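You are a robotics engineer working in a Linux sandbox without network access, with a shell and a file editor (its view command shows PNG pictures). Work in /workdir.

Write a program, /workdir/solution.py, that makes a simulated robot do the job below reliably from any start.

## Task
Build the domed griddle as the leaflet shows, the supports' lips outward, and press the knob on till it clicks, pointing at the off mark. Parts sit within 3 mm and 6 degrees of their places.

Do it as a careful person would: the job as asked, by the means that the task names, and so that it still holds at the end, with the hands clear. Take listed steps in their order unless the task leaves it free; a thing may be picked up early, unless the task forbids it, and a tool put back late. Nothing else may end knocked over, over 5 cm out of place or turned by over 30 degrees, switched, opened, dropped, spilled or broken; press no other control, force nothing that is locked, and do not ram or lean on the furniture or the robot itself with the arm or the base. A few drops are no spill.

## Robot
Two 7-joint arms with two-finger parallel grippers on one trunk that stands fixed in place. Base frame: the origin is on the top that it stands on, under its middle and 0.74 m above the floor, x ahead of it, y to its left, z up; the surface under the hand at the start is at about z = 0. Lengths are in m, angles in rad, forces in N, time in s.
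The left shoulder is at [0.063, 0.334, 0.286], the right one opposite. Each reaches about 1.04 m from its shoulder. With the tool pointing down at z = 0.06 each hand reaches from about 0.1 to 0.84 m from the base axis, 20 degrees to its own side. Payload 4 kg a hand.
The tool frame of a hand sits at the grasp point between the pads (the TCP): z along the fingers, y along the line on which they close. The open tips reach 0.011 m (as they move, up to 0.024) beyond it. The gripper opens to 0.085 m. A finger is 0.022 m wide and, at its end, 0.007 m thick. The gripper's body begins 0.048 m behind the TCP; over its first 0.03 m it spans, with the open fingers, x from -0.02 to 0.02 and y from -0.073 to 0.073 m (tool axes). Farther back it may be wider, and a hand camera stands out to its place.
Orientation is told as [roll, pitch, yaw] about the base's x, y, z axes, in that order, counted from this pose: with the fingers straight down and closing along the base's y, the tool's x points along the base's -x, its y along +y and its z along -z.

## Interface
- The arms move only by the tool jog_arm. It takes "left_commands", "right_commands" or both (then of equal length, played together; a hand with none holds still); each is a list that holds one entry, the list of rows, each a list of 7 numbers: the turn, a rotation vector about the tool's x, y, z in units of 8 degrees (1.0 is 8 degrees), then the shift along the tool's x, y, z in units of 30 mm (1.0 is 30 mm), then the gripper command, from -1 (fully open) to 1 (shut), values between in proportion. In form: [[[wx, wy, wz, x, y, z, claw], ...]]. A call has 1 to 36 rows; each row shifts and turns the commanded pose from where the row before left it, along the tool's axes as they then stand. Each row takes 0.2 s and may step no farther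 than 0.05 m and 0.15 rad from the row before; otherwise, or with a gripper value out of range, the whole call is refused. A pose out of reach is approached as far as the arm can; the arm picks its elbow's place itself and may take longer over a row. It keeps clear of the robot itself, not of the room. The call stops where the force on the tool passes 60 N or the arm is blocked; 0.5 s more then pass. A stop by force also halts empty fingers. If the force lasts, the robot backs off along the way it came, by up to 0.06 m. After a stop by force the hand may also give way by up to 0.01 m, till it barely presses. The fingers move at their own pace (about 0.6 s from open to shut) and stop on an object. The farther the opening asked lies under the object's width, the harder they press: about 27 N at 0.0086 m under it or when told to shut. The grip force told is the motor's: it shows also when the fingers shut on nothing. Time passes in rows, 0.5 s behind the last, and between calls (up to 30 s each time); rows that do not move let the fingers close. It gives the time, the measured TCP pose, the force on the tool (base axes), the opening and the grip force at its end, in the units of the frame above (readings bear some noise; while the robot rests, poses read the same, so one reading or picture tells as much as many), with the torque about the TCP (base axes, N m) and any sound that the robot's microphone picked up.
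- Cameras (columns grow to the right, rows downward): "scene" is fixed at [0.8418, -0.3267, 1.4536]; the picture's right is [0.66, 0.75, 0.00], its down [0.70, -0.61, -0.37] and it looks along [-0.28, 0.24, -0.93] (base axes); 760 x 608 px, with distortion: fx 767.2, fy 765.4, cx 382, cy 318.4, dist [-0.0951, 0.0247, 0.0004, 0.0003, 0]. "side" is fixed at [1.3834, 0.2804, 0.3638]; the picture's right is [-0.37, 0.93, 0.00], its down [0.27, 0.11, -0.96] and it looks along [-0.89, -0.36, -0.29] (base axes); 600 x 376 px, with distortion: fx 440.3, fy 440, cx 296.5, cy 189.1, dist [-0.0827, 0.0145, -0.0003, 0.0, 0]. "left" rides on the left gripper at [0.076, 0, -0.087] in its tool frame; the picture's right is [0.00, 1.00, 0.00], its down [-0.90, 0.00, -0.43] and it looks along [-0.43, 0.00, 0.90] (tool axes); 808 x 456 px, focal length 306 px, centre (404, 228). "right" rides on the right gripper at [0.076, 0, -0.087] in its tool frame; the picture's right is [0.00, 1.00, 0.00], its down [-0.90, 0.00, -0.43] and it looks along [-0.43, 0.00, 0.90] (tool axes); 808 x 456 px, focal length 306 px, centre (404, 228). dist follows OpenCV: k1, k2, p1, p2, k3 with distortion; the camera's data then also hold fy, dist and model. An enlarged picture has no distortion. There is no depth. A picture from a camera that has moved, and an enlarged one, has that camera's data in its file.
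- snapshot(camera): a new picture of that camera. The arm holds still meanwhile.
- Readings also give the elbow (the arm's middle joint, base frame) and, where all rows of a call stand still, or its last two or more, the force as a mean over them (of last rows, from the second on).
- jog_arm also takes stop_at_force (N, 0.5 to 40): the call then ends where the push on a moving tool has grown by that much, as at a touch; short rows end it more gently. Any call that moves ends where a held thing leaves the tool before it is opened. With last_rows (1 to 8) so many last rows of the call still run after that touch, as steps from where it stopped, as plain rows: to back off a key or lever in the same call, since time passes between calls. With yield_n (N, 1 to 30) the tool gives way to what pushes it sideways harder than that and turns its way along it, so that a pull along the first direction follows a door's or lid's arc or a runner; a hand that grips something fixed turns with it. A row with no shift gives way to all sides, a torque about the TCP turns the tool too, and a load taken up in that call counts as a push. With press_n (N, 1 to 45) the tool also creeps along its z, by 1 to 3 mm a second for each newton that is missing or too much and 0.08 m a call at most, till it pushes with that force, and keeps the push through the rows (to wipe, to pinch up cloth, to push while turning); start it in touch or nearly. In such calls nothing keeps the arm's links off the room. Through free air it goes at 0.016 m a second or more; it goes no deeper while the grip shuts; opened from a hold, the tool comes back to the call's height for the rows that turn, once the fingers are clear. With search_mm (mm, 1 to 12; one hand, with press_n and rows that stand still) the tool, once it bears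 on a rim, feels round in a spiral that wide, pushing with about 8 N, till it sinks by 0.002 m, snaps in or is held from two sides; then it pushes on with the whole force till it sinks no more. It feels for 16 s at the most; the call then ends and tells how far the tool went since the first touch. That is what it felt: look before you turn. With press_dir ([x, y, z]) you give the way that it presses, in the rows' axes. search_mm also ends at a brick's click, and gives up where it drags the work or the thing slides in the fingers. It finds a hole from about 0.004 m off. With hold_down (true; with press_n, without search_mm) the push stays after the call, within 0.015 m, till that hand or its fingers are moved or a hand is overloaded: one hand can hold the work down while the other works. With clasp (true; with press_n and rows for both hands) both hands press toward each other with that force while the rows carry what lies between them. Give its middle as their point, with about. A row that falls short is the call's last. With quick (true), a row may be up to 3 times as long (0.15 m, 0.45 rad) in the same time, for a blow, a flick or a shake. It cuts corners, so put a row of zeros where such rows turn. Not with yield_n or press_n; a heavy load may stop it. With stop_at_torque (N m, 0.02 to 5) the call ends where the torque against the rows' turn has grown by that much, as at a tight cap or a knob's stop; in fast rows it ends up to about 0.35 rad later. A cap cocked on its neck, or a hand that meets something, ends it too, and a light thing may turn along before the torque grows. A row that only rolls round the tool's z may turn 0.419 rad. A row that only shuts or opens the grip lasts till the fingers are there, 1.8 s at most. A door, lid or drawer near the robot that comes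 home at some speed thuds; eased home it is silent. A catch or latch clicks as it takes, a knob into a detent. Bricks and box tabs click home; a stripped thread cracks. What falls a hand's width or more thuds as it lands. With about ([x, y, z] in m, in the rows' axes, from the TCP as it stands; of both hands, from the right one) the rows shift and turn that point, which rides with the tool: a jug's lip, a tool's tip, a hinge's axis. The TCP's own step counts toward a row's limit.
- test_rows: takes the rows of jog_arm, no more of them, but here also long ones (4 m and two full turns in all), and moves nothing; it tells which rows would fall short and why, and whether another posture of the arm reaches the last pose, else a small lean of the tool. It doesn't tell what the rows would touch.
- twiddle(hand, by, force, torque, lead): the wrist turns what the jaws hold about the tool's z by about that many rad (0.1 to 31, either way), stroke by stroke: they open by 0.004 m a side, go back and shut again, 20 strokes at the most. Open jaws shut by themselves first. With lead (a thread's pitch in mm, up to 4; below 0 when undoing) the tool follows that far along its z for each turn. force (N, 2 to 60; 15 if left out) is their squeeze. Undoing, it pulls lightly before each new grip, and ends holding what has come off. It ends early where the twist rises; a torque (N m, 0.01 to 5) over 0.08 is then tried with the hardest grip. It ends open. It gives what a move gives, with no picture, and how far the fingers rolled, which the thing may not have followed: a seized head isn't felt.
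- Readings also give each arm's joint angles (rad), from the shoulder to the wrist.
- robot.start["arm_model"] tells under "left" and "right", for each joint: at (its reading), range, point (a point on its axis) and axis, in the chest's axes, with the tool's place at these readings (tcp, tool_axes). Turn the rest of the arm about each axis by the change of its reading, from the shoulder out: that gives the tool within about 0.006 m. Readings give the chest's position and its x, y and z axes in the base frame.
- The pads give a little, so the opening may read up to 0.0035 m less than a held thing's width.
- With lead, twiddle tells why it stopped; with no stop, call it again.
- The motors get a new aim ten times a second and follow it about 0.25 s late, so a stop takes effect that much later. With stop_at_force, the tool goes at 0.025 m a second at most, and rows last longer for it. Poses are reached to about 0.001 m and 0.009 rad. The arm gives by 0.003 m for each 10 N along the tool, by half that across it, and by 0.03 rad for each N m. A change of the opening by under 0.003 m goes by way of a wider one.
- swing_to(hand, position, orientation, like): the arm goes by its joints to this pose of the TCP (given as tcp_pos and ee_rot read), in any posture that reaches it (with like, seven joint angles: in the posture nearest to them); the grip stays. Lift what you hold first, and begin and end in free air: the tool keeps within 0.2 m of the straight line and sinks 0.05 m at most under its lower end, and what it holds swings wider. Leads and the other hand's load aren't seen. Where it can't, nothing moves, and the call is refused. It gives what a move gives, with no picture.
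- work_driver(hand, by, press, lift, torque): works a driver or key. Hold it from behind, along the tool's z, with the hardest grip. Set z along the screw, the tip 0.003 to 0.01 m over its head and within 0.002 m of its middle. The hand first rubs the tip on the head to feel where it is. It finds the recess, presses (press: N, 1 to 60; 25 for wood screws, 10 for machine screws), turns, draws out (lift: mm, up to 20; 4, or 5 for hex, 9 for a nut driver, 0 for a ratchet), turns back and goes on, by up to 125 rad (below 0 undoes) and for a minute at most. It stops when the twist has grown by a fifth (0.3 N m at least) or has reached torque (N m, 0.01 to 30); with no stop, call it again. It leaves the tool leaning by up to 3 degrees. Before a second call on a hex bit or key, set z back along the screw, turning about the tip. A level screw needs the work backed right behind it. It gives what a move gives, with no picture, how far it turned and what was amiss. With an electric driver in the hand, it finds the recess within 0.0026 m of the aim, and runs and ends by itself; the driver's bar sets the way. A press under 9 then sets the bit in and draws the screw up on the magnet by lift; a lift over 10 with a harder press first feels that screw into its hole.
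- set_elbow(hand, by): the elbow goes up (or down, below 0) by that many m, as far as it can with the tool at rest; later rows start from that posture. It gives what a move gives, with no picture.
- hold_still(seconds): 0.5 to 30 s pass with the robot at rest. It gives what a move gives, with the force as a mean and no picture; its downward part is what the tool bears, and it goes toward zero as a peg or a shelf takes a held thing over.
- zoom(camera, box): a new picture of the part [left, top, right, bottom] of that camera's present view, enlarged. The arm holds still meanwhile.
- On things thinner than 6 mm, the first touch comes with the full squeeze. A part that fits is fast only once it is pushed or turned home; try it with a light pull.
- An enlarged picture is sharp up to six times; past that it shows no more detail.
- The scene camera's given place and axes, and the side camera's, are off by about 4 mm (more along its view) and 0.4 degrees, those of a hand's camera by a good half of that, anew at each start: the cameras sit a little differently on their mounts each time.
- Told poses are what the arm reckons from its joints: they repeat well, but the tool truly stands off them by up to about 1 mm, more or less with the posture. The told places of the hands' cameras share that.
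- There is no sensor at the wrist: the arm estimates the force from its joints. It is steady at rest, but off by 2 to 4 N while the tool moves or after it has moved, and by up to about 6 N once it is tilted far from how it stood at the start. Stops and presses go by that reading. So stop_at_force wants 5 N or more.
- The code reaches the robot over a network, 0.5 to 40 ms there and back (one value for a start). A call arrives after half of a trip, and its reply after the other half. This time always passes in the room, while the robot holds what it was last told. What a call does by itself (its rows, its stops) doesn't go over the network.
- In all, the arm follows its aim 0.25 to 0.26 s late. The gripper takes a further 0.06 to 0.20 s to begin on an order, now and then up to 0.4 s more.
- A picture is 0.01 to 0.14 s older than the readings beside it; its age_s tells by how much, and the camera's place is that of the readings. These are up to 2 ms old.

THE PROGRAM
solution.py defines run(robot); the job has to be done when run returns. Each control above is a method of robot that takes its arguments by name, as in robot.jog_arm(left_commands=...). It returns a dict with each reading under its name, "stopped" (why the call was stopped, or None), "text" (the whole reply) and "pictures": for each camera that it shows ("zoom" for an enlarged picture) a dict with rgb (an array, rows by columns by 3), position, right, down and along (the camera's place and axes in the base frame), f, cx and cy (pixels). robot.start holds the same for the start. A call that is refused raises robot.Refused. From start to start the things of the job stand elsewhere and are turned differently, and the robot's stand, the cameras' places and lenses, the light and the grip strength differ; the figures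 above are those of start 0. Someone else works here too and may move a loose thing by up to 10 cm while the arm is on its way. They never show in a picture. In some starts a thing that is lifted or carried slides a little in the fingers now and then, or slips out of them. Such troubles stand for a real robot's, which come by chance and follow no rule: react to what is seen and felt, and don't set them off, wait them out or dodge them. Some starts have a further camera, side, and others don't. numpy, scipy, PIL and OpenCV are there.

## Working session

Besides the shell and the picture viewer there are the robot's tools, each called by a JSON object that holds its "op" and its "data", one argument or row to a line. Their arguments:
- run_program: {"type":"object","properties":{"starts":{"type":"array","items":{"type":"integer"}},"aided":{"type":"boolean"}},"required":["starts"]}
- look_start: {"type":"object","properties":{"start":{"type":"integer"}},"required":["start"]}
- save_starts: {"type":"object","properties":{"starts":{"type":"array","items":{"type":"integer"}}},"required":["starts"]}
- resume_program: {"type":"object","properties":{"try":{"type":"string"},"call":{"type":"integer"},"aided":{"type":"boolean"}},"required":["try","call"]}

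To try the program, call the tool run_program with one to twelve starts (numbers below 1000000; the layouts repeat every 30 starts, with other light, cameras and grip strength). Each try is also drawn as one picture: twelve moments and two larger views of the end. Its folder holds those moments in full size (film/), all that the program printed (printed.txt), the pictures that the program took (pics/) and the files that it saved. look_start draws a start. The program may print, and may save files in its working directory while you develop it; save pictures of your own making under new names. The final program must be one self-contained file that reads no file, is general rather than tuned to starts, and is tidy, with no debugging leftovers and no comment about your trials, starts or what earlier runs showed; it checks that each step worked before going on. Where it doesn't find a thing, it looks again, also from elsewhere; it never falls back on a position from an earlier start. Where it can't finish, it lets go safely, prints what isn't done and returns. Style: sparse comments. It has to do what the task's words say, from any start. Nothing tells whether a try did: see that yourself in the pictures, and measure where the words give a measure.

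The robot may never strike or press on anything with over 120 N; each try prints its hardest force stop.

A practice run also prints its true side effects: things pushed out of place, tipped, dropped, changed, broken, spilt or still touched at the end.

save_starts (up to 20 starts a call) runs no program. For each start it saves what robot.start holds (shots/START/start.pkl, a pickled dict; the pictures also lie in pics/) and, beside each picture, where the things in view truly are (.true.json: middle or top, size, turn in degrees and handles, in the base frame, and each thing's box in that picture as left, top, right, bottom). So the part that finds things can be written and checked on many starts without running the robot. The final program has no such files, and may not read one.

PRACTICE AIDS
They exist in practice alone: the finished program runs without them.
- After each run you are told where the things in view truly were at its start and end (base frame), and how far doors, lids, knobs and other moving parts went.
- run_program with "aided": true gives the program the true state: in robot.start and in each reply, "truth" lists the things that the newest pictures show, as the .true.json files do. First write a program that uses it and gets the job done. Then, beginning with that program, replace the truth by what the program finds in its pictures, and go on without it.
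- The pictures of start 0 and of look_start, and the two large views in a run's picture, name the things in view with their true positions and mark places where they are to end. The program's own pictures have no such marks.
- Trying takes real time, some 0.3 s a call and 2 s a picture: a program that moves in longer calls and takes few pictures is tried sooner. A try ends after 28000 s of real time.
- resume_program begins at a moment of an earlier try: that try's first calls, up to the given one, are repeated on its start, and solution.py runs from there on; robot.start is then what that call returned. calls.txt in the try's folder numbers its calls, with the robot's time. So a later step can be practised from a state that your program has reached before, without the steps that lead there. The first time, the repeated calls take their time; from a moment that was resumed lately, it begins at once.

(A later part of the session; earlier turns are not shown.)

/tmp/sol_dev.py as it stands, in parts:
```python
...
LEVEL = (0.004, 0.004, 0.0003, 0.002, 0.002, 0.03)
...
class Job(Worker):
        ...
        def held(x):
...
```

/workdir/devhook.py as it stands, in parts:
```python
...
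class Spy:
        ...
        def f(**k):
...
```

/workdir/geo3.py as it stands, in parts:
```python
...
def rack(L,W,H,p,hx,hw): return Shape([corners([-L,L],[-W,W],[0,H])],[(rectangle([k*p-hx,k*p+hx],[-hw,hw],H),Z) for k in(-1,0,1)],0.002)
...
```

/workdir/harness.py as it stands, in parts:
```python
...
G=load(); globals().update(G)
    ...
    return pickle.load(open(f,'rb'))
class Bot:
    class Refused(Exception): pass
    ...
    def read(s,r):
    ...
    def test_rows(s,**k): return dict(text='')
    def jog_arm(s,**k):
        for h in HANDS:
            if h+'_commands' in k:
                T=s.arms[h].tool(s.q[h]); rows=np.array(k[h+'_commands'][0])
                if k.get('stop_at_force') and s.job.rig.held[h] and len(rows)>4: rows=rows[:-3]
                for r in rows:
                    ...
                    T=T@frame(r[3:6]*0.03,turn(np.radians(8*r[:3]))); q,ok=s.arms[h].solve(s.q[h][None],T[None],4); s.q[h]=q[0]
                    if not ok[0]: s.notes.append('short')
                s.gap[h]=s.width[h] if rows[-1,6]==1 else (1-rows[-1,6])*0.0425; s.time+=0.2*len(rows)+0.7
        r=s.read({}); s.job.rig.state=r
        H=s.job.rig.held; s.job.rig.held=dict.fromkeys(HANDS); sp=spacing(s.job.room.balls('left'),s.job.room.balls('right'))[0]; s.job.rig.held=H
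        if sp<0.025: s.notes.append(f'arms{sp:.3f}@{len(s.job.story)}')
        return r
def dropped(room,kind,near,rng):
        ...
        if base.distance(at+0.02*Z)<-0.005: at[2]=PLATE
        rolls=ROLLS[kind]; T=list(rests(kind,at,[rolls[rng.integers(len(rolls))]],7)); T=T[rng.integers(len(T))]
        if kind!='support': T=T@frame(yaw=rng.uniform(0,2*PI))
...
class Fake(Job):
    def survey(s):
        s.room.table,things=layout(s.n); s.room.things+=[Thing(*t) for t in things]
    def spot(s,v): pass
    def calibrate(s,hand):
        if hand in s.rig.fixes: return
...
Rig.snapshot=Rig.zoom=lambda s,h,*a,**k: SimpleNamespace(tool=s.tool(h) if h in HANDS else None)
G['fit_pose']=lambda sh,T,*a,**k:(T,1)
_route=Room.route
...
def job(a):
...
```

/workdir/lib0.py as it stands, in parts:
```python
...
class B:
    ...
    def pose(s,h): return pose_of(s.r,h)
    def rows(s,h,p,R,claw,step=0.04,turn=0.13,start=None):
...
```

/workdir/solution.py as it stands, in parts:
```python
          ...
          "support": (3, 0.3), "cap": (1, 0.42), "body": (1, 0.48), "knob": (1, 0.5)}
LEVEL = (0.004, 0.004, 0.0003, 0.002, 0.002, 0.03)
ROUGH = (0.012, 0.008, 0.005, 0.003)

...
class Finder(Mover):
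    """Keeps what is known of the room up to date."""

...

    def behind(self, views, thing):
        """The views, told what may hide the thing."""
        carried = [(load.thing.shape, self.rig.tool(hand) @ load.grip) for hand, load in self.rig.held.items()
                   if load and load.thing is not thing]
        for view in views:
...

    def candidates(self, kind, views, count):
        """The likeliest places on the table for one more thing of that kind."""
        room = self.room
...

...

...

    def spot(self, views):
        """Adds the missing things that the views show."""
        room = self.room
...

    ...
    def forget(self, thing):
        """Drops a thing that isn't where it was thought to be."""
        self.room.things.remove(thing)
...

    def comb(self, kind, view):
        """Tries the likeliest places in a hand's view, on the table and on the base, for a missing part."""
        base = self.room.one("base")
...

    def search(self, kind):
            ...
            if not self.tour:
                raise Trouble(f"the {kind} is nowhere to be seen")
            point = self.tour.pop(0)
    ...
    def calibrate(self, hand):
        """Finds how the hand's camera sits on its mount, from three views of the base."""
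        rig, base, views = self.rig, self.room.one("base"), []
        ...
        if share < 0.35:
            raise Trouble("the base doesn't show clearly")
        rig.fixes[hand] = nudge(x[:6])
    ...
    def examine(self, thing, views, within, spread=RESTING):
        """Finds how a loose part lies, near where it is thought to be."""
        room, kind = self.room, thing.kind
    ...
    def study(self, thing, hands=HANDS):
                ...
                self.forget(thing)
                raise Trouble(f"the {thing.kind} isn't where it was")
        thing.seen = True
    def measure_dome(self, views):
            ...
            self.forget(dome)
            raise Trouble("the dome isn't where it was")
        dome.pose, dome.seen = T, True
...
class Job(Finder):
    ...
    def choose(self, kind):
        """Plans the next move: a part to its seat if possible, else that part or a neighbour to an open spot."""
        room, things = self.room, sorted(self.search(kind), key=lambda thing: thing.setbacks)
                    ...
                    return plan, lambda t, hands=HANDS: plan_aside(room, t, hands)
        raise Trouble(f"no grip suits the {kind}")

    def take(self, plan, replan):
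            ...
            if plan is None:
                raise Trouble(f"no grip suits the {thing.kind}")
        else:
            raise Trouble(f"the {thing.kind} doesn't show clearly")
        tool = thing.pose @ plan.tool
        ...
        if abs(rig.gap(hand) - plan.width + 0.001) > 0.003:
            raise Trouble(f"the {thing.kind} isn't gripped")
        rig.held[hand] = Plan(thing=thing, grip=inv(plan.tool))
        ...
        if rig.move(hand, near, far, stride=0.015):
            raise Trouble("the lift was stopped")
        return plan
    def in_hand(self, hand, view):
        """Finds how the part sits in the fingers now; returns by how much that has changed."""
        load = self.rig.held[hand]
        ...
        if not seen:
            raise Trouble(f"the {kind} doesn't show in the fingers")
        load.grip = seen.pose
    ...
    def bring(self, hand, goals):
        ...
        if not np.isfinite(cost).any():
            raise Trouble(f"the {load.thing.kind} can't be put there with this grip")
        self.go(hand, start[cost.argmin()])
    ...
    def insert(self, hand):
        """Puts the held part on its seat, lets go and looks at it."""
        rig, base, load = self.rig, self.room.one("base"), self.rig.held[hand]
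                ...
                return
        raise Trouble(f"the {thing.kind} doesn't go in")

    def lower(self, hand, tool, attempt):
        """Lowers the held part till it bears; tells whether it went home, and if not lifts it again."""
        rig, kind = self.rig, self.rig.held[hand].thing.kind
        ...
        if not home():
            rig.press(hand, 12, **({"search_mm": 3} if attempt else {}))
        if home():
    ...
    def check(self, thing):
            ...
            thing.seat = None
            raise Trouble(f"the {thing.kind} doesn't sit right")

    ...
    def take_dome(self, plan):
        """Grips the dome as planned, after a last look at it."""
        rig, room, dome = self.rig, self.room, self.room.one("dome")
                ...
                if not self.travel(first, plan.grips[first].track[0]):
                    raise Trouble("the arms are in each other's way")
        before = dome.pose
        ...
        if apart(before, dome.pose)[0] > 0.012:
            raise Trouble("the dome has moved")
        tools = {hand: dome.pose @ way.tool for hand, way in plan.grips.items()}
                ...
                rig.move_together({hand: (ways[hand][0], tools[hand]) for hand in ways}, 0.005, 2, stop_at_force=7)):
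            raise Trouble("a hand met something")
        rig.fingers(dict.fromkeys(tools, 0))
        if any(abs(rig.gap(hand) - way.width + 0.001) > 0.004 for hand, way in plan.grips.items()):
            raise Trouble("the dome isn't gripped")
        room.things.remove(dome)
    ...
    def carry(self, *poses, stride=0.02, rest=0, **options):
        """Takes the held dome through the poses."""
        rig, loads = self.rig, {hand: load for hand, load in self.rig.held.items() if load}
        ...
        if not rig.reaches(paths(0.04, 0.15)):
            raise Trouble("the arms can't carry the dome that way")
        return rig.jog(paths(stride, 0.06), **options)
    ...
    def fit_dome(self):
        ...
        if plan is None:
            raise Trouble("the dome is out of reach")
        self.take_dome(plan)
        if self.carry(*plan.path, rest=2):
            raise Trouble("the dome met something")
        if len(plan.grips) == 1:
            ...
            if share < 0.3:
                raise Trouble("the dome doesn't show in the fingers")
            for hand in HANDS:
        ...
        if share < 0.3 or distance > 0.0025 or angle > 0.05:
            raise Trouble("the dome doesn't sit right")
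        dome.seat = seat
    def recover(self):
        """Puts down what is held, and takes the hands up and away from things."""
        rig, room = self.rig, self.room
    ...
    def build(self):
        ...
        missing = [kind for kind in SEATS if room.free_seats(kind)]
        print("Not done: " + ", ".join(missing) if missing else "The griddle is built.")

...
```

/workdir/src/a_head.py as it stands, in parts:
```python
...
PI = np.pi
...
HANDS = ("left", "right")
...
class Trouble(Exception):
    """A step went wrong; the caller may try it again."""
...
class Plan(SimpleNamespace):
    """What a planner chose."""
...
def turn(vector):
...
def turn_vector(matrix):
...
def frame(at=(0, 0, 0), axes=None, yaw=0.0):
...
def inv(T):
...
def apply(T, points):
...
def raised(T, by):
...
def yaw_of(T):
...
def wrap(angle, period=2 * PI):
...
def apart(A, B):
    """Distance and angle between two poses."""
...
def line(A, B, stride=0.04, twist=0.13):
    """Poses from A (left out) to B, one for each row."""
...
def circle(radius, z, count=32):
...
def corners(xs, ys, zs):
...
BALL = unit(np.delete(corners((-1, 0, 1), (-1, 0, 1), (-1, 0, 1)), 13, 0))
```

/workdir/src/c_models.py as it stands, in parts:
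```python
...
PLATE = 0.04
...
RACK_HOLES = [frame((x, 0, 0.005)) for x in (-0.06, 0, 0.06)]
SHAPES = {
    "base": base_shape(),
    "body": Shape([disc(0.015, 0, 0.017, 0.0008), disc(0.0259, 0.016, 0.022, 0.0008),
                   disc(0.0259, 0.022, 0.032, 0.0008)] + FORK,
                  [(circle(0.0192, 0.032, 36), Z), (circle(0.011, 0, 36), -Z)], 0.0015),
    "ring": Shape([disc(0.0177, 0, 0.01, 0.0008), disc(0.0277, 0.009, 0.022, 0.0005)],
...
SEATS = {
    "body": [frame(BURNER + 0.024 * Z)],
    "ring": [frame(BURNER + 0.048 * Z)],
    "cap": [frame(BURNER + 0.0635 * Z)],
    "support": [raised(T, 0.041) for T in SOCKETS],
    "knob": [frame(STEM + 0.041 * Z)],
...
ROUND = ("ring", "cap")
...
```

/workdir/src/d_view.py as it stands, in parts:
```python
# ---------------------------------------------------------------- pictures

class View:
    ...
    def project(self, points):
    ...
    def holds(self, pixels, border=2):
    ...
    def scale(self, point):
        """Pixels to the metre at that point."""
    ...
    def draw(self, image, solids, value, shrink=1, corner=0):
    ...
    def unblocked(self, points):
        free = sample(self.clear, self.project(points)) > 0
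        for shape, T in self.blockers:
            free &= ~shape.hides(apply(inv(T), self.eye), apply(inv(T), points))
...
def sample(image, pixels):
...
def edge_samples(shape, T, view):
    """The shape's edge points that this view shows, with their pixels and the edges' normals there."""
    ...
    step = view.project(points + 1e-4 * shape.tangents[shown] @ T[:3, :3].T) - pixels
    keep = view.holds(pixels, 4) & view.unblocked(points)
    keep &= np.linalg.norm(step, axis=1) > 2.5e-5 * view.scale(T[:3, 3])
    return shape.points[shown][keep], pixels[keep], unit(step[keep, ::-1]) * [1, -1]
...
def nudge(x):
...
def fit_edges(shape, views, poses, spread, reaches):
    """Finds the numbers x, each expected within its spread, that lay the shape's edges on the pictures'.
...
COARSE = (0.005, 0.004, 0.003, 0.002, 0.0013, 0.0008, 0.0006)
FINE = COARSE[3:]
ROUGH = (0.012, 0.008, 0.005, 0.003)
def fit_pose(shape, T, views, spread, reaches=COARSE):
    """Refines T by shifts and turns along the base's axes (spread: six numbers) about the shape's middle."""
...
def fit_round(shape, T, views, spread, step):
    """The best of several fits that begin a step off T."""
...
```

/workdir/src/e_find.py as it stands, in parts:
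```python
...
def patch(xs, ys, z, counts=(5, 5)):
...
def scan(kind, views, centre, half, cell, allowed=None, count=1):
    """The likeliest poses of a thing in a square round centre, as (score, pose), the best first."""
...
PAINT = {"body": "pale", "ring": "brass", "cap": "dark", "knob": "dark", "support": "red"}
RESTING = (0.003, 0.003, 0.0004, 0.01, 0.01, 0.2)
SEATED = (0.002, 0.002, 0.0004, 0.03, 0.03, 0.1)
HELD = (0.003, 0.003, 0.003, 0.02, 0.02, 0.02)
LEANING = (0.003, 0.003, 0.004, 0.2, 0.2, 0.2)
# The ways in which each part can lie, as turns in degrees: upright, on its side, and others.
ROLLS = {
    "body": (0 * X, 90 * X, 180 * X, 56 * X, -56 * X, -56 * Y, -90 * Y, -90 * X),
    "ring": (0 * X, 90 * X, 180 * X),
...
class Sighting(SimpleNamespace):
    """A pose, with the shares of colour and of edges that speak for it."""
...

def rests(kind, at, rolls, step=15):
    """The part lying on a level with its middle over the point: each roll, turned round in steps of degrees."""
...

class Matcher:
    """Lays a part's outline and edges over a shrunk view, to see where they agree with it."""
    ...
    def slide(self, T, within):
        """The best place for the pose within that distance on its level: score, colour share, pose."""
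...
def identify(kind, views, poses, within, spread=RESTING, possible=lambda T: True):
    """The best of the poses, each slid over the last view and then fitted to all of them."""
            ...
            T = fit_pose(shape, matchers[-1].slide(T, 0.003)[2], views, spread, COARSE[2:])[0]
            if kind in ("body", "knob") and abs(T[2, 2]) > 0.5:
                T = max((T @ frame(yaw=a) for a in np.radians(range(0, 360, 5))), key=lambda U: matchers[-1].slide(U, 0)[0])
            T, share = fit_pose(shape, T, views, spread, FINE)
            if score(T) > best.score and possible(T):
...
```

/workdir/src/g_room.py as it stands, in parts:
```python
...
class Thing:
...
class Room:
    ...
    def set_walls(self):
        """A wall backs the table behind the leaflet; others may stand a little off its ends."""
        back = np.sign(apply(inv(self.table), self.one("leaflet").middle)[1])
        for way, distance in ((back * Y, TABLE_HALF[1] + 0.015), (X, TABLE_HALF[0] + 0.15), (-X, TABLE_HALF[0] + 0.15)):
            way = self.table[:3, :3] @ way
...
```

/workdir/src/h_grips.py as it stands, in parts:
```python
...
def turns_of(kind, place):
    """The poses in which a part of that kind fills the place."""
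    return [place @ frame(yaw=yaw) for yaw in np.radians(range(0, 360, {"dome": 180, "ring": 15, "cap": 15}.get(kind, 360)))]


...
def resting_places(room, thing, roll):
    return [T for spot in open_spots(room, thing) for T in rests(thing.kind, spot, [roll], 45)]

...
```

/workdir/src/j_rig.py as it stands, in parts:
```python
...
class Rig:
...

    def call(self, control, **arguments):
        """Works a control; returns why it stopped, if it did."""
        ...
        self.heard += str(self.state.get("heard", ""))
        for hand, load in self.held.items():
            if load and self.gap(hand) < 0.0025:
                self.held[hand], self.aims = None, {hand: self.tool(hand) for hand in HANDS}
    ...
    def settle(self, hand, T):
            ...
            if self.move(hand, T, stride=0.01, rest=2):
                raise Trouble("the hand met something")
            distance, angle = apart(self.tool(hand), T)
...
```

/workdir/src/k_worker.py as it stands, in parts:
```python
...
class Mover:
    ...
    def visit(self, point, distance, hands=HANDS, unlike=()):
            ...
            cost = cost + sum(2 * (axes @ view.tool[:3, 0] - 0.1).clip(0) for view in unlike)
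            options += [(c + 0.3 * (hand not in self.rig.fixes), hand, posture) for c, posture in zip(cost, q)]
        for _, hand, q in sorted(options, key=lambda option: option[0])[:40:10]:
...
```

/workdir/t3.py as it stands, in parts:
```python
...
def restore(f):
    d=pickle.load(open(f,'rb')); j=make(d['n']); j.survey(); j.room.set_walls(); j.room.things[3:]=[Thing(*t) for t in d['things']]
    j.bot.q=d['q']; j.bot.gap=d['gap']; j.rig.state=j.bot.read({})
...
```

```bash
cd /workdir && python3 - <<'EOF'
p='src/e_find.py'; s=open(p).read()
s=s.replace('''# The ways in which each part can lie, as turns in degrees: upright, on its side, and others.
ROLLS = {
    "body": (0 * X, 90 * X, 180 * X, 56 * X, -56 * X, -56 * Y, -90 * Y, -90 * X),''','''# The ways in which each part can lie, as turns in degrees.
ROLLS = {
    "body": (0 * X, 90 * X, 180 * X, 56 * X),''')
a=s.index('def rests('); b=s.index('class Matcher')
s=s[:a]+'''def rests(kind, at, roll, step):
    """The part, rolled, lying on a level with its middle over the point; turned round in steps of degrees."""
    shape, R = SHAPES[kind], turn(np.radians(roll))
    middle = shape.middle * [kind != "body", 1, 1]
    lying = frame(np.r_[-(R @ middle)[:2], -(shape.vertices @ R[2]).min()], R)
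    return [frame(at, yaw=np.radians(yaw)) @ lying for yaw in range(0, 360, step)]


'''+s[b:]
s=s.replace('''            if kind in ("body", "knob") and abs(T[2, 2]) > 0.5:
                T = max((T @ frame(yaw=a) for a in np.radians(range(0, 360, 5))), key=lambda U: matchers[-1].slide(U, 0)[0])
''','''            if kind in ("body", "knob"):
                spun = filter(possible, (T @ frame(yaw=yaw) for yaw in np.radians(range(0, 360, 5))))
                T = max(spun, key=lambda U: matchers[-1].slide(U, 0)[0], default=T)
''')
s=s.replace('RESTING = (','LEVEL = (0.004, 0.004, 0.0003, 0.002, 0.002, 0.03)\nRESTING = (')
open(p,'w').write(s)

p='src/h_grips.py'; s=open(p).read()
s=s.replace("rests(thing.kind, spot, [roll], 45)","rests(thing.kind, spot, roll, 45)")
s=s.replace('''    return [place @ frame(yaw=yaw) for yaw in np.radians(range(0, 360, {"dome": 180, "ring": 15, "cap": 15}.get(kind, 360)))]
''','''    step = 15 if kind in ROUND else 180 if kind == "dome" else 360
    return [place @ frame(yaw=yaw) for yaw in np.radians(range(0, 360, step))]
''')
open(p,'w').write(s)

p='src/g_room.py'; s=open(p).read()
s=s.replace('''        back = np.sign(apply(inv(self.table), self.one("leaflet").middle)[1])
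''','''        leaflet = self.one("leaflet")
        back = np.sign(apply(inv(self.table), leaflet.middle)[1] if leaflet else -inv(self.table)[1, 3])
''')
open(p,'w').write(s)

p='src/k_worker.py'; s=open(p).read()
s=s.replace("[(c + 0.3 * (hand not in self.rig.fixes), hand, posture) for c, posture in zip(cost, q)]","[(c, hand, posture) for c, posture in zip(cost, q)]")
open(p,'w').write(s)
EOF
cat > src/l_finder.py <<'EOF'
# ---------------------------------------------------------------- keeping track of things

# How many there are of each kind, and the score from which a sighting counts; big things come first.
WANTED = {"base": (1, 0.4), "dome": (1, 0.25), "leaflet": (1, 0.4), "rack": (1, 0.35), "ring": (1, 0.45),
          "support": (3, 0.3), "cap": (1, 0.42), "body": (1, 0.48), "knob": (1, 0.5)}


def fills(thing, place):
    """Whether a part is in the place, not counting turns that make no difference."""
    T = inv(place) @ thing.pose
    idle = yaw_of(T) - (0 if thing.kind in ROUND else wrap(yaw_of(T), PI if thing.kind == "dome" else 2 * PI))
    distance, angle = apart(frame(yaw=idle), T)
    return distance < 0.0025 and angle < 0.085


def distance_between(one, another):
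    return np.linalg.norm(one.middle - another.middle)


class Finder(Mover):
    """Keeps what is known of the room up to date."""

    def __init__(self, robot):
        super().__init__(robot)
        self.refuted, self.tour = [], []

    def behind(self, views, thing):
        """The views, told what may hide the thing."""
        carried = [(load.thing.shape, self.rig.tool(hand) @ load.grip) for hand, load in self.rig.held.items()
                   if load and load.thing is not thing]
        near = [(t.shape, t.pose) for t in self.room.things
                if t is not thing and distance_between(t, thing) < t.shape.radius + thing.shape.radius + 0.06]
        for view in views:
            view.blockers = carried + near
        return views

    def missing(self, kind):
        return WANTED[kind][0] - len(self.room.all(kind))

    def candidates(self, kind, views, count):
        """The likeliest places on the table for one more thing of that kind."""
        room = self.room
        taken = [t.middle for t in room.things if t.kind in PAINT] + [p for k, p in self.refuted if k == kind]

        def allowed(points, _):
            free = room.inland(points) > 0
            for middle in taken if kind in PAINT else ():
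                free &= np.linalg.norm(points - middle * [1, 1, 0], axis=-1) > 0.028
            return free

        views = [copy.copy(view) for view in views]
        covers = [t for t in room.things if t.kind not in (*PAINT, "rack") or t.seat is not None]
        for view in views:
            view.clear = view.draw(view.clear.copy(), [apply(t.pose, s) for t in covers for s in t.shape.solids], 0)
        return scan(kind, views, room.table[:2, 3], 0.72, 0.004 if kind in PAINT else 0.006, allowed, count)

    def spot(self, views):
        """Adds the missing things that the views show."""
        for kind, (_, sure) in WANTED.items():
            for score, T in self.candidates(kind, views, self.missing(kind)) if self.missing(kind) else ():
                if score > sure:
                    thing = Thing(kind, T)
                    if kind not in PAINT:
                        thing.pose = fit_pose(thing.shape, T, self.behind(views, thing), LEVEL, ROUGH)[0]
                    self.room.things.append(thing)

    def survey(self):
        rig, room = self.rig, self.room
        views = [rig.view(camera, rig.state["pictures"][camera]) for camera in ("scene", *HANDS)]
        room.table = scan("table", views, (0.35, 0), 0.5, 0.012)[0][1]
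        self.spot(views)
        room.set_walls()

    def plan_tour(self, first):
        places = apply(self.room.table, patch((-0.45, 0.45), (-0.28, 0.28), 0, (4, 3)))
        places = [*places, *(base.middle for base in self.room.all("base"))]
        self.tour = [first * [1, 1, 0], *sorted(places, key=lambda place: np.linalg.norm(place - first))]
        self.refuted = []

    def forget(self, thing):
        """Drops a thing that isn't where it was thought to be."""
        self.room.things.remove(thing)
        if thing.seen or not self.tour:
            self.plan_tour(thing.middle)
        if not thing.seen:
            self.refuted.append((thing.kind, thing.middle))

    def comb(self, kind, view):
        """Tries the likeliest places in a hand's view, on the table and on the base, for a missing part."""
        tiles = apply(self.room.one("base").pose, patch((-0.08, 0.08), (-0.1, 0.1), PLATE, (4, 5)))
        poses = [T for score, T in self.candidates(kind, [view], 4) if score > 0.1]
        poses += [frame(tile) for tile in tiles if view.holds(view.project(tile), 20) and view.scale(tile) > 700]
        taken = [t.middle for t in self.room.things] + [p for k, p in self.refuted if k == kind]
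        found = [(seen.score, thing) for thing in (Thing(kind, T) for T in poses)
                 if (seen := self.examine(thing, [view], 0.03))
                 and np.linalg.norm(taken - thing.middle, axis=1).min() > 0.012]
        if found:
            self.room.things.append(max(found, key=lambda f: f[0])[1])

    def search(self, kind):
        """Looks from place to place till all things of that kind are known; returns the loose ones."""
        rig, room = self.rig, self.room
        if self.missing(kind) and not self.tour:
            self.plan_tour(room.table[:3, 3])
        while self.missing(kind) and self.tour:
            point = self.tour.pop(0)
            if any(len(room.lookouts(hand, point, 0.3)[0]) for hand in HANDS):
                view = rig.snapshot(self.visit(point, 0.3))
                if kind in PAINT:
                    self.comb(kind, view)
                self.spot([view, rig.snapshot("scene")])
        if not room.loose(kind):
            raise Trouble(f"the {kind} is nowhere to be seen")
        return room.loose(kind)

    def move_base(self, T):
        base = self.room.one("base")
        for thing in self.room.things:
            if thing.seat is not None:
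                thing.pose = T @ inv(base.pose) @ thing.pose
        base.pose = T

    def calibrate(self, hand):
        """Finds how the hand's camera sits on its mount, from three views of the base."""
        rig, (base,), views = self.rig, self.search("base"), []
        for offset in circle(0.04, PLATE, 3):
            self.visit(apply(base.pose, offset), 0.27, [hand], views)
            views += self.behind([rig.snapshot(hand)], base)
        self.move_base(scan("base", views, base.middle, 0.13, 0.004)[0][1])

        def poses(x):
            T = base.pose @ frame((*x[6:8], 0), yaw=x[8])
            return [view.told @ inv(nudge(x[:6])) @ inv(view.told) @ T for view in views]

        spread = [0.003] * 3 + [0.005] * 3 + [0.005, 0.005, 0.05]
        x, share = fit_edges(base.shape, self.behind(views, base), poses, spread, (0.008,) + COARSE)
        if share < 0.35:
            raise Trouble("the base doesn't show clearly")
        rig.fixes[hand] = nudge(x[:6])
        self.move_base(base.pose @ frame((*x[6:8], 0), yaw=x[8]))

    def measure_base(self, views, reaches=COARSE):
        base = self.room.one("base")
        T, share = fit_pose(base.shape, base.pose, self.behind(views, base), LEVEL, reaches)
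        if share < 0.35:
            T = scan("base", [views[0], self.rig.snapshot("scene")], base.middle, 0.13, 0.004)[0][1]
            T, share = fit_round(base.shape, T, views, LEVEL, 0.01)
            if share < 0.35:
                raise Trouble("the base doesn't show clearly")
        self.move_base(T)

    def measure_dome(self, views):
        dome = self.room.one("dome")
        T, share = fit_round(dome.shape, dome.pose, self.behind(views, dome), LEVEL, 0.012)
        if share < 0.45:
            rough = scan("dome", views, dome.middle, 0.14, 0.004)[0][1]
            T, share = max((T, share), fit_round(dome.shape, rough, views, LEVEL, 0.012),
                           fit_round(dome.shape, dome.pose, views, LEANING, 0.012), key=lambda fit: fit[1])
        if share < 0.35:
            self.forget(dome)
            raise Trouble("the dome isn't where it was")
        dome.pose, dome.seen = T, True

    def examine(self, thing, views, within, spread=RESTING):
        """Finds how a loose part lies, near where it is thought to be."""
        room, kind = self.room, thing.kind
        at = np.r_[thing.middle[:2], PLATE * (thing.middle[2] > PLATE)]
        holes = [room.one("base").pose @ seat for seat in room.free_seats(kind)]
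        if kind == "support":
            holes += [rack.pose @ T for rack in room.all("rack") for T in RACK_HOLES]
        holes = [T for T in holes if np.linalg.norm(T[:2, 3] - at[:2]) < within + 0.01]
        poses = [T for roll in ROLLS[kind] for T in rests(kind, at, roll, 15 if kind == "support" or roll[0] % 180 else 360)]
        poses += [T @ frame(yaw=yaw) for T in holes for yaw in (0, PI)]
        solid = [t for t in room.things if t.kind in ("base", "dome", "rack") or t.seat is not None]

        def possible(T):
            points = apply(T, thing.shape.points[::5])
            sunk = T[2, 2] > 0.9 and any(apart(T, hole)[0] < 0.004 for hole in holes)
            return sunk or min(points[:, 2].min(), *(t.distance(points).min() for t in solid)) > -0.003

        seen = identify(kind, self.behind(views, thing), poses + [thing.pose], within, spread, possible)
        if seen:
            thing.pose = seen.pose
        return seen

    def look_round(self, thing, view):
        """Brings what stands near the thing up to date."""
        room = self.room
        for fixture in room.loose("rack", "leaflet"):
            if fixture.distance(thing.middle) < 0.15 and view.shows(fixture.shape, fixture.pose) > 100:
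                T, share = fit_round(fixture.shape, fixture.pose, self.behind([view], fixture), LEVEL, 0.008)
                fixture.pose = T if share > 0.4 else fixture.pose
        for near in room.loose(*PAINT):
            if near is not thing and distance_between(near, thing) < 0.13 and not self.examine(near, [view], 0.025):
                if view.unblocked(near.middle + near.shape.radius * BALL).all():
                    self.forget(near)
        self.spot([view])

    def study(self, thing, hands=HANDS):
        """Looks at a loose part and its neighbours from close by."""
        rig = self.rig
        hand = self.visit(thing.middle, 0.22, hands)
        self.look_round(thing, rig.snapshot(hand))
        views = [rig.zoom(hand, thing.middle, 0.06)]
        if not self.examine(thing, views, 0.028):
            views.append(rig.zoom(self.visit(thing.middle, 0.22, HANDS, views), thing.middle, 0.06))
            if not (self.examine(thing, views[1:], 0.028) or self.examine(thing, views, 0.028, LEANING)):
                self.forget(thing)
                raise Trouble(f"the {thing.kind} isn't where it was")
        thing.seen = True

    def sits(self, thing, hand):
        """Whether the hand's camera shows the part on its seat."""
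        place = self.room.one("base").pose @ thing.seat
        views = self.behind([self.rig.zoom(hand, apply(place, thing.shape.middle), 0.045)], thing)
        seen = identify(thing.kind, views, [place, place @ frame(yaw=PI)], 0.004, SEATED)
        if seen:
            thing.pose = seen.pose
        return bool(seen) and fills(thing, place)

    def check(self, thing):
        """Takes a closer look, from two sides if need be, at a part that may not sit right."""
        views = []
        for _ in range(2):
            hand = self.visit(thing.middle, 0.2, HANDS, views)
            views = [self.rig.snapshot(hand)]
            self.measure_base(views)
            if self.sits(thing, hand):
                return
        thing.seat = None
        raise Trouble(f"the {thing.kind} doesn't sit right")


EOF
cat > src/m_job.py <<'EOF'
# ---------------------------------------------------------------- the job

# How far above its seat a part is still clear of it.
ENTRY = {"body": 0.029, "ring": 0.009, "cap": 0.008, "support": 0.011, "knob": 0.014}


class Job(Finder):
    """Fits the parts in the leaflet's order."""

    def places(self, kind):
        """Where a part of that kind may go on the base, as pairs of a seat and a pose."""
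        return [(seat, T) for seat in self.room.free_seats(kind) for T in turns_of(kind, seat)]

    def plan_part(self, thing, hands=HANDS):
        """A move straight to a seat; a knob has to show its pointer for that."""
        if thing.kind == "knob" and thing.pose[2, 2] < 0.9:
            return None
        return plan_move(self.room, thing, [self.room.one("base").pose @ T for _, T in self.places(thing.kind)], hands)

    def plan_detour(self, thing, hands=HANDS):
        return plan_aside(self.room, thing, hands)

    def choose(self, kind):
        """Plans the next move: a part to its seat if possible, else that part or a neighbour to an open spot."""
        room, things = self.room, sorted(self.search(kind), key=lambda thing: thing.setbacks)
        for thing in (thing for thing in things if thing in room.things):
            plan = self.plan_part(thing)
            hands = [plan.hand] if plan and not thing.setbacks else HANDS
            self.study(thing, hands)
            for seat in room.free_seats(kind):
                if kind != "knob" and fills(thing, room.one("base").pose @ seat):
                    thing.seat = seat
                    return None, None
            plan = self.plan_part(thing, hands) or self.plan_part(thing)
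            if plan:
                return plan, self.plan_part
        for thing in (thing for thing in things if thing in room.things):
            near = [t for t in room.loose(*PAINT) if distance_between(t, thing) < 0.13]
            for mover in sorted(near, key=lambda t: distance_between(t, thing) + 0.05 * t.setbacks):
                plan = self.plan_detour(mover)
                if plan:
                    return plan, self.plan_detour
        raise Trouble(f"no grip suits the {kind}")

    def take(self, plan, replan):
        """Picks a part up, after a last look at it; returns the plan that it was done by."""
        rig, room, thing = self.rig, self.room, plan.thing
        for _ in range(3):
            hand, before = plan.hand, thing.pose
            rig.fingers({hand: plan.width + SPARE})
            self.go(hand, plan.start)
            if not self.examine(thing, [rig.zoom(hand, thing.middle, 0.045)], 0.012):
                raise Trouble(f"the {thing.kind} isn't where it was")
            if thing.kind in ROUND or thing.kind == "knob" and thing.pose[2, 2] < 0.9:
                thing.pose = thing.pose @ frame(yaw=yaw_of(inv(thing.pose) @ before))
            distance, angle = apart(before, thing.pose)
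            if distance < 0.004 and angle < 0.2:
                break
            plan = replan(thing, [hand])
            if plan is None:
                raise Trouble(f"no grip suits the {thing.kind}")
        else:
            raise Trouble(f"the {thing.kind} doesn't show clearly")
        tool = thing.pose @ plan.tool
        near, far = backed_off(tool, 0.115)
        if rig.move(hand, far) or rig.move(hand, near, tool, stride=0.005, stop_at_force=7):
            rig.arms[hand].shunned.append(plan.start)
            raise Trouble("the hand met something")
        rig.fingers({hand: 0})
        if abs(rig.gap(hand) - plan.width + 0.001) > 0.003:
            raise Trouble(f"the {thing.kind} isn't gripped")
        rig.held[hand] = Plan(thing=thing, grip=inv(plan.tool))
        room.things.remove(thing)
        if rig.move(hand, near, far, stride=0.015):
            raise Trouble("the lift was stopped")
        return plan

    def in_hand(self, hand, view):
        """Finds how the part sits in the fingers now; returns by how much that has changed."""
        load = self.rig.held[hand]
        kind, shape, before = load.thing.kind, load.thing.shape, load.grip
        pivot, view.blockers = frame(apply(before, GRIPS[kind][2] * Z)), []
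        spread = (0.003, 0.0005, 0.003, 0.01, 0.1, 0.02, 0.2 if kind in ("body", "knob") else 1e-4)
        matcher = Matcher(kind, view, apply(view.tool @ before, shape.middle), 0)

        def fit(guess):
            def grip(x):
                return pivot @ nudge(x) @ inv(pivot) @ guess @ frame(yaw=x[6])

            x, share = fit_edges(shape, [view], lambda y: [view.tool @ grip(y)], spread, COARSE[1:])
            score, colour, _ = matcher.slide(view.tool @ grip(x), 0)
            return Sighting(score=score, colour=colour, edges=share, pose=grip(x))

        seen = fit(before)
        slides = [pivot @ nudge([x, 0, z, 0, pitch, 0]) @ inv(pivot) @ before
                  for x, z, pitch in corners((-0.006, 0, 0.006), (-0.006, 0, 0.006), (-0.3, 0, 0.3))]
        rival = max(map(fit, slides + [before @ frame(yaw=PI)]), key=lambda s: s.score)
        if rival.score > 1.15 * seen.score or not seen:
            seen = rival
        if not seen:
            raise Trouble(f"the {kind} doesn't show in the fingers")
        load.grip = seen.pose
        return apart(before, load.grip)

    def bring(self, hand, goals):
        """Brings the held part over the handiest of the goals, and returns its index."""
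        rig, load = self.rig, self.rig.held[hand]
        tools = np.array(goals) @ inv(load.grip)
        for _ in range(3):
            cost, start = approaches(self.room, hand, tools, rig.gap(hand) + 0.008, 0.15, beneath(self.room, load.thing))
            if np.isfinite(cost).any() and self.reach(hand, start[cost.argmin()]):
                return cost.argmin()
        raise Trouble(f"the {load.thing.kind} can't be put there with this grip")

    def withdraw(self, hands):
        tools = {hand: self.rig.tool(hand) for hand in hands}
        self.rig.move_together({hand: backed_off(T, max(0.14, T[2, 3] + 0.08)) for hand, T in tools.items()}, 0.015)

    def release(self):
        """Lets go of the load where it is."""
        rig, loads = self.rig, self.rig.loads()
        hand, load = next(iter(loads.items()))
        load.thing.pose, rig.held = rig.tool(hand) @ load.grip, dict.fromkeys(HANDS)
        self.room.things.append(load.thing)
        rig.fingers({hand: rig.gap(hand) + (0.01 if load.thing.kind in PAINT else 0.016) for hand in loads})
        self.withdraw(loads)

    def ease_down(self):
        """Lowers the load straight down till it bears, and lets go."""
        rig, loads = self.rig, self.rig.loads()
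        height = min(apply(rig.tool(hand) @ load.grip, load.thing.shape.vertices)[:, 2].min() for hand, load in loads.items())
        rig.move_together({hand: [raised(rig.tool(hand), -height - 0.012)] for hand in loads}, 0.004, stop_at_force=6)
        self.release()

    def set_down(self, hand, goals):
        tool = goals[self.bring(hand, goals)] @ inv(self.rig.held[hand].grip)
        self.rig.move(hand, raised(tool, 0.03), stride=0.02)
        self.ease_down()

    def insert(self, hand):
        """Puts the held part on its seat, lets go and looks at it."""
        rig, base, load = self.rig, self.room.one("base"), self.rig.held[hand]
        thing, entry, places = load.thing, ENTRY[load.thing.kind], self.places(load.thing.kind)
        seat, misses = None, 0
        for _ in range(6):
            if seat is None:
                seat, place = places[self.bring(hand, [base.pose @ T for _, T in places])]
                before = base.pose
                self.measure_base([rig.snapshot(hand)])
                if apart(before, base.pose)[0] > 0.01:
                    seat = None
                    continue
            rig.move(hand, raised(base.pose @ place, entry + 0.012) @ inv(load.grip), stride=0.02, rest=1)
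            both = np.array([apply(rig.tool(hand) @ load.grip, thing.shape.middle), apply(base.pose @ seat, entry * Z)])
            views, before = [rig.snapshot(hand), rig.zoom(hand, both, 0.035)], base.pose
            distance, angle = self.in_hand(hand, views[1])
            self.measure_base(views, FINE)
            if distance > 0.006 or angle > 0.15 or apart(before, base.pose)[0] > 0.01:
                self.withdraw([hand])
                seat = None
            elif self.lower(hand, base.pose @ place @ inv(load.grip), misses):
                rig.heard = ""
                self.release()
                if "pop" in rig.heard:
                    raise Trouble(f"the {thing.kind} came off again")
                thing.seat = seat
                if not self.sits(thing, hand):
                    self.check(thing)
                return
            else:
                misses += 1
        raise Trouble(f"the {thing.kind} doesn't go in")

    def lower(self, hand, tool, misses):
        """Lowers the held part till it bears; tells whether it went home, and if not lifts it again."""
        rig, kind = self.rig, self.rig.held[hand].thing.kind
        rig.settle(hand, raised(tool, ENTRY[kind] + 0.004))
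        rig.heard = ""
        touched = rig.move(hand, raised(tool, -0.008), stride=0.002, stop_at_force=7)

        def home():
            clicked = kind != "knob" or "snap" in rig.heard or "click" in rig.heard
            return touched and clicked and rig.tool(hand)[2, 3] < tool[2, 3] + 0.0035

        if touched and not home():
            rig.press(hand, 12, **({"search_mm": 3} if misses else {}))
        if home():
            return True
        rig.move(hand, raised(rig.tool(hand), tool[2, 3] + ENTRY[kind] + 0.012 - rig.tool(hand)[2, 3]), stride=0.01)
        return False

    def fit_part(self, kind):
        plan, replan = self.choose(kind)
        if plan:
            plan.thing.setbacks += 1
            plan = self.take(plan, replan)
            if replan == self.plan_part:
                self.insert(plan.hand)
            else:
                self.set_down(plan.hand, [plan.goal])

    def inspect(self):
        """Makes sure that all is still in place before the dome covers it."""
        room = self.room
        hand = self.visit(apply(room.one("base").pose, PLATE * Z), 0.25)
        self.measure_base([self.rig.snapshot(hand)])
        shown = [t for t in room.things if t.seat is not None and t.kind in ("cap", "support", "knob")]
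        for thing in [thing for thing in shown if not self.sits(thing, hand)]:
            self.check(thing)

    def take_dome(self, plan):
        """Grips the dome as planned, after a last look at it."""
        rig, room, dome = self.rig, self.room, self.room.one("dome")
        rig.fingers({hand: way.opening for hand, way in plan.grips.items()})
        (first, way), *rest = plan.grips.items()
        self.go(first, way.track[0])
        for hand, way in rest:
            if not self.travel(hand, way.track[0]):
                self.go(hand, way.track[0])
                if not self.travel(first, plan.grips[first].track[0]):
                    raise Trouble("the arms are in each other's way")
        before = dome.pose
        self.measure_dome([rig.snapshot(hand) for hand in plan.grips])
        if apart(before, dome.pose)[0] > 0.012:
            raise Trouble("the dome has moved")
        tools = {hand: dome.pose @ way.tool for hand, way in plan.grips.items()}
        ways = {hand: backed_off(tool, dome.pose[2, 3] + 0.12) for hand, tool in tools.items()}
        if (rig.move_together({hand: ways[hand][1:] for hand in ways}) or
                rig.move_together({hand: (ways[hand][0], tools[hand]) for hand in ways}, 0.005, 2, stop_at_force=7)):
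            raise Trouble("a hand met something")
        rig.fingers(dict.fromkeys(tools, 0))
        if any(abs(rig.gap(hand) - way.width + 0.001) > 0.004 for hand, way in plan.grips.items()):
            raise Trouble("the dome isn't gripped")
        room.things.remove(dome)
        for hand in tools:
            rig.held[hand] = Plan(thing=dome, grip=inv(rig.aims[hand]) @ dome.pose)

    def carry(self, *poses, stride=0.02, rest=0, **options):
        """Takes the held dome through the poses."""
        rig, loads = self.rig, self.rig.loads()
        poses = [next(rig.aims[hand] @ load.grip for hand, load in loads.items()), *poses]

        def paths(*steps):
            path = sum((line(A, B, *steps) for A, B in zip(poses, poses[1:])), [])
            return {hand: [T @ inv(load.grip) for T in path + path[-1:] * rest] for hand, load in loads.items()}

        if not rig.reaches(paths(0.04, 0.15)):
            for hand in loads:
                rig.arms[hand].shunned.append(rig.joints(hand))
            raise Trouble("the arms can't carry the dome that way")
        return rig.jog(paths(stride, 0.06), **options)

    def seat_dome(self, place):
        """Lines the held dome up with its place on the base, lowers it onto the supports and looks at it."""
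        rig, base, dome = self.rig, self.room.one("base"), self.rig.held["left"].thing
        for _ in range(2):
            views, dome.pose = [rig.snapshot(hand) for hand in HANDS], rig.tool("left") @ rig.held["left"].grip
            self.measure_base(views)
            T, share = fit_round(dome.shape, dome.pose, self.behind(views, dome), HELD, 0.006)
            if share < 0.3:
                raise Trouble("the dome doesn't show in the fingers")
            for hand in HANDS:
                rig.held[hand].grip = inv(rig.aims[hand]) @ T
            self.carry(raised(base.pose @ place, 0.016), stride=0.01, rest=2)
        self.carry(raised(base.pose @ place, -0.005), stride=0.002, stop_at_force=6)
        self.release()
        views = [rig.snapshot(hand) for hand in HANDS]
        dome.pose, share = fit_round(dome.shape, dome.pose, self.behind(views, dome), HELD, 0.006)
        if share < 0.3 or not fills(dome, base.pose @ place):
            raise Trouble("the dome doesn't sit right")
        dome.seat = SEATS["dome"][0]

    def fit_dome(self):
        room, base, (dome,) = self.room, self.room.one("base"), self.search("dome")
        if np.linalg.norm((dome.middle - base.middle)[:2]) > 0.15:
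            self.inspect()
        self.measure_dome([self.rig.snapshot(self.visit(dome.middle, 0.3))])
        goals = [base.pose @ T for _, T in self.places("dome")]
        plan = plan_carry(room, dome, dome.pose, goals) or plan_drag(room, dome, goals)
        if plan is None:
            raise Trouble("the dome is out of reach")
        self.take_dome(plan)
        if self.carry(*plan.path, rest=2):
            raise Trouble("the dome met something")
        if len(plan.grips) == 2:
            self.seat_dome(inv(base.pose) @ plan.goal)
        else:
            self.carry(plan.goal, rest=1)
            self.release()

    def recover(self):
        """Puts down what is held, and takes the hands up and away from things."""
        rig, room = self.rig, self.room
        for hand, load in rig.loads().items():
            if load.thing.kind in PAINT:
                if rig.tool(hand)[2, 3] < 0.13:
                    self.withdraw([hand])
                load.thing.pose = rig.tool(hand) @ load.grip
                rolls = 0 * X, np.degrees(turn_vector(load.thing.pose[:3, :3]))
                self.set_down(hand, [T for roll in rolls for T in resting_places(room, load.thing, roll)])
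        if rig.loads():
            self.ease_down()
        for hand in HANDS:
            if rig.tool(hand)[2, 3] < 0.14 and room.travel_leeway(hand, rig.joints(hand)[None])[0] < 0.85:
                if rig.claws[hand] == 1:
                    rig.fingers({hand: rig.gap(hand) + 0.012})
                self.withdraw([hand])

    def attempt(self, step, *arguments):
        """Runs a step; tells whether it went without trouble."""
        try:
            step(*arguments)
        except Trouble as trouble:
            print(f"Trouble: {trouble}")
            if isinstance(trouble, Slip):
                self.plan_tour(trouble.place)
            return False
        return True

    def advance(self, kind):
        self.recover()
        for hand in HANDS:
            if hand not in self.rig.fixes:
                self.calibrate(hand)
        if kind == "dome":
            self.fit_dome()
        else:
            self.fit_part(kind)

    def undone(self):
        return [kind for kind in SEATS if self.room.free_seats(kind)]

    def build(self):
        self.survey()
        troubles = 0
        for _ in range(50):
            if self.undone() and troubles < 20:
                troubles += not self.attempt(self.advance, self.undone()[0])
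        if not self.attempt(self.recover) and self.rig.loads():
            self.attempt(self.ease_down)
        print("Not done: " + ", ".join(self.undone()) if self.undone() else "The griddle is built.")


def run(robot):
    Job(robot).build()
EOF
python3 - <<'EOF'
p='/workdir/src/j_rig.py'; s=open(p).read()
s=s.replace('''    def call(self, control''','''    def loads(self):
        return {hand: load for hand, load in self.held.items() if load}

    def call(self, control''')
s=s.replace('''        for hand, load in self.held.items():
            if load and self.gap(hand) < 0.0025:''','''        for hand, load in self.loads().items():
            if self.gap(hand) < 0.0025:''')
open(p,'w').write(s)
p='/workdir/src/l_finder.py'; s=open(p).read()
s=s.replace('''        carried = [(load.thing.shape, self.rig.tool(hand) @ load.grip) for hand, load in self.rig.held.items()
                   if load and load.thing is not thing]''','''        carried = [(load.thing.shape, self.rig.tool(hand) @ load.grip) for hand, load in self.rig.loads().items()
                   if load.thing is not thing]''')
s=s.replace('''            if fixture.distance(thing.middle) < 0.15 and view.shows(fixture.shape, fixture.pose) > 100:
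                T, share = fit_round(fixture.shape, fixture.pose, self.behind([view], fixture), LEVEL, 0.008)
''','''            views = self.behind([view], fixture)
            if fixture.distance(thing.middle) < 0.15 and len(edge_samples(fixture.shape, fixture.pose, view)[0]) > 90:
                T, share = fit_round(fixture.shape, fixture.pose, views, LEVEL, 0.008)
''')
open(p,'w').write(s)
p='/workdir/src/d_view.py'; s=open(p).read()
s=s.replace('''        free = sample(self.clear, self.project(points)) > 0
''','''        pixels = self.project(points)
        free = self.holds(pixels, 4) & (sample(self.clear, pixels) > 0)
''')
s=s.replace("keep = view.holds(pixels, 4) & view.unblocked(points)\n    keep &= np.linalg.norm(step, axis=1) > 2.5e-5 * view.scale(T[:3, 3])","keep = view.unblocked(points) & (np.linalg.norm(step, axis=1) > 2.5e-5 * view.scale(T[:3, 3]))")
open(p,'w').write(s)

s=open('/workdir/harness.py').read()
s=s.replace("T=list(rests(kind,at,[rolls[rng.integers(len(rolls))]],7))","T=rests(kind,at,rolls[rng.integers(len(rolls))],7)")
s=s.replace("s.room.things+=[Thing(*t) for t in things]","s.room.things+=[Thing(*t) for t in things]; s.room.set_walls()")
s=s.replace("    def spot(s,v): pass","    def spot(s,v): pass\n    def look_round(s,*a): pass")
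s=s.replace("G['fit_pose']=lambda","G['fit_round']=G['fit_pose']=lambda")
s=s.replace("                s.gap[h]=s.width[h]","                if k.get('stop_at_force') and s.job.rig.held[h]: touch='touch'\n                s.gap[h]=s.width[h]").replace("    def jog_arm(s,**k):\n","    def jog_arm(s,**k):\n        touch=None\n").replace("r=s.read({}); s.job.rig.state=r","r=s.read({}); r['stopped']=touch; s.job.rig.state=r")
s=s.replace("if k.get('stop_at_force') and s.job.rig.held[h] and len(rows)>4: rows=rows[:-3]","if k.get('stop_at_force') and s.job.rig.held[h] and len(rows)>4 and len(rows)<36: rows=rows[:-3]")
open('/workdir/harness.py','w').write(s)
EOF
sed -i 's/j.survey(); j.room.set_walls();/j.survey();/' t3.py; export OMP_NUM_THREADS=1 OPENBLAS_NUM_THREADS=1; rm -f /tmp/fail_*; time DUMP=1 ALL=1 python3 harness.py 0 0 0 3 7 24 28 43
```

```text
 0 ok cpu17 t341 sw50 top0.17 noroute0 bR rL cR sL sR kL down0 sR kL {'short'} 
 3 ok cpu14 t313 sw46 top0.20 noroute0 bL rL cR sR sL sR kR  
 7 ok cpu20 t413 sw57 top0.21 noroute0 bR rL cL sR sL sL down90 sL down0 sR kL  
24 ok cpu19 t343 sw58 top0.21 noroute0 bR rL cL sL sR sL down0 sL kR  
28 ok cpu19 t336 sw53 top0.16 noroute0 bR rL cR sL sR sR down0 sR kR  
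43 ok cpu16 t328 sw49 top0.24 noroute0 bL rR cL sL sL sL kL {'arms0.019@7', 'arms0.025@7', 'arms0.020@7', 'arms0.002@7'} 
ok 6 clean 4 of 6
real	0m54.873s
user	1m42.846s
sys	0m2.071s
```

```bash
cd /workdir && python3 - <<'EOF'
s=open('harness.py').read()
s=s.replace("if not ok[0]: s.notes.append('short')","if not ok[0]: s.notes.append(f'short@{len(s.job.story)}'+where())")
s=s.replace("s.notes.append(f'arms{sp:.3f}@{len(s.job.story)}')","s.notes.append(f'arms{sp:.3f}@{len(s.job.story)}'+where())")
s=s.replace("class Bot:","def where(): return '/'.join([f.name for f in traceback.extract_stack() if 'm_job' in f.filename][-2:])\nclass Bot:")
open('harness.py','w').write(s)
EOF
export OMP_NUM_THREADS=1 OPENBLAS_NUM_THREADS=1; python3 harness.py 0 0 0 43
```

```text
 0 ok cpu15 t341 sw50 top0.17 noroute0 bR rL cR sL sR kL down0 sR kL {'short@8release/withdraw'} 
43 ok cpu15 t328 sw49 top0.24 noroute0 bL rR cL sL sL sL kL {'arms0.019@7fit_dome/release', 'arms0.002@7release/withdraw', 'arms0.025@7recover/withdraw', 'arms0.020@7fit_dome/carry', 'arms0.019@7fit_dome/carry'} 
ok 2 clean 0 of 2
```

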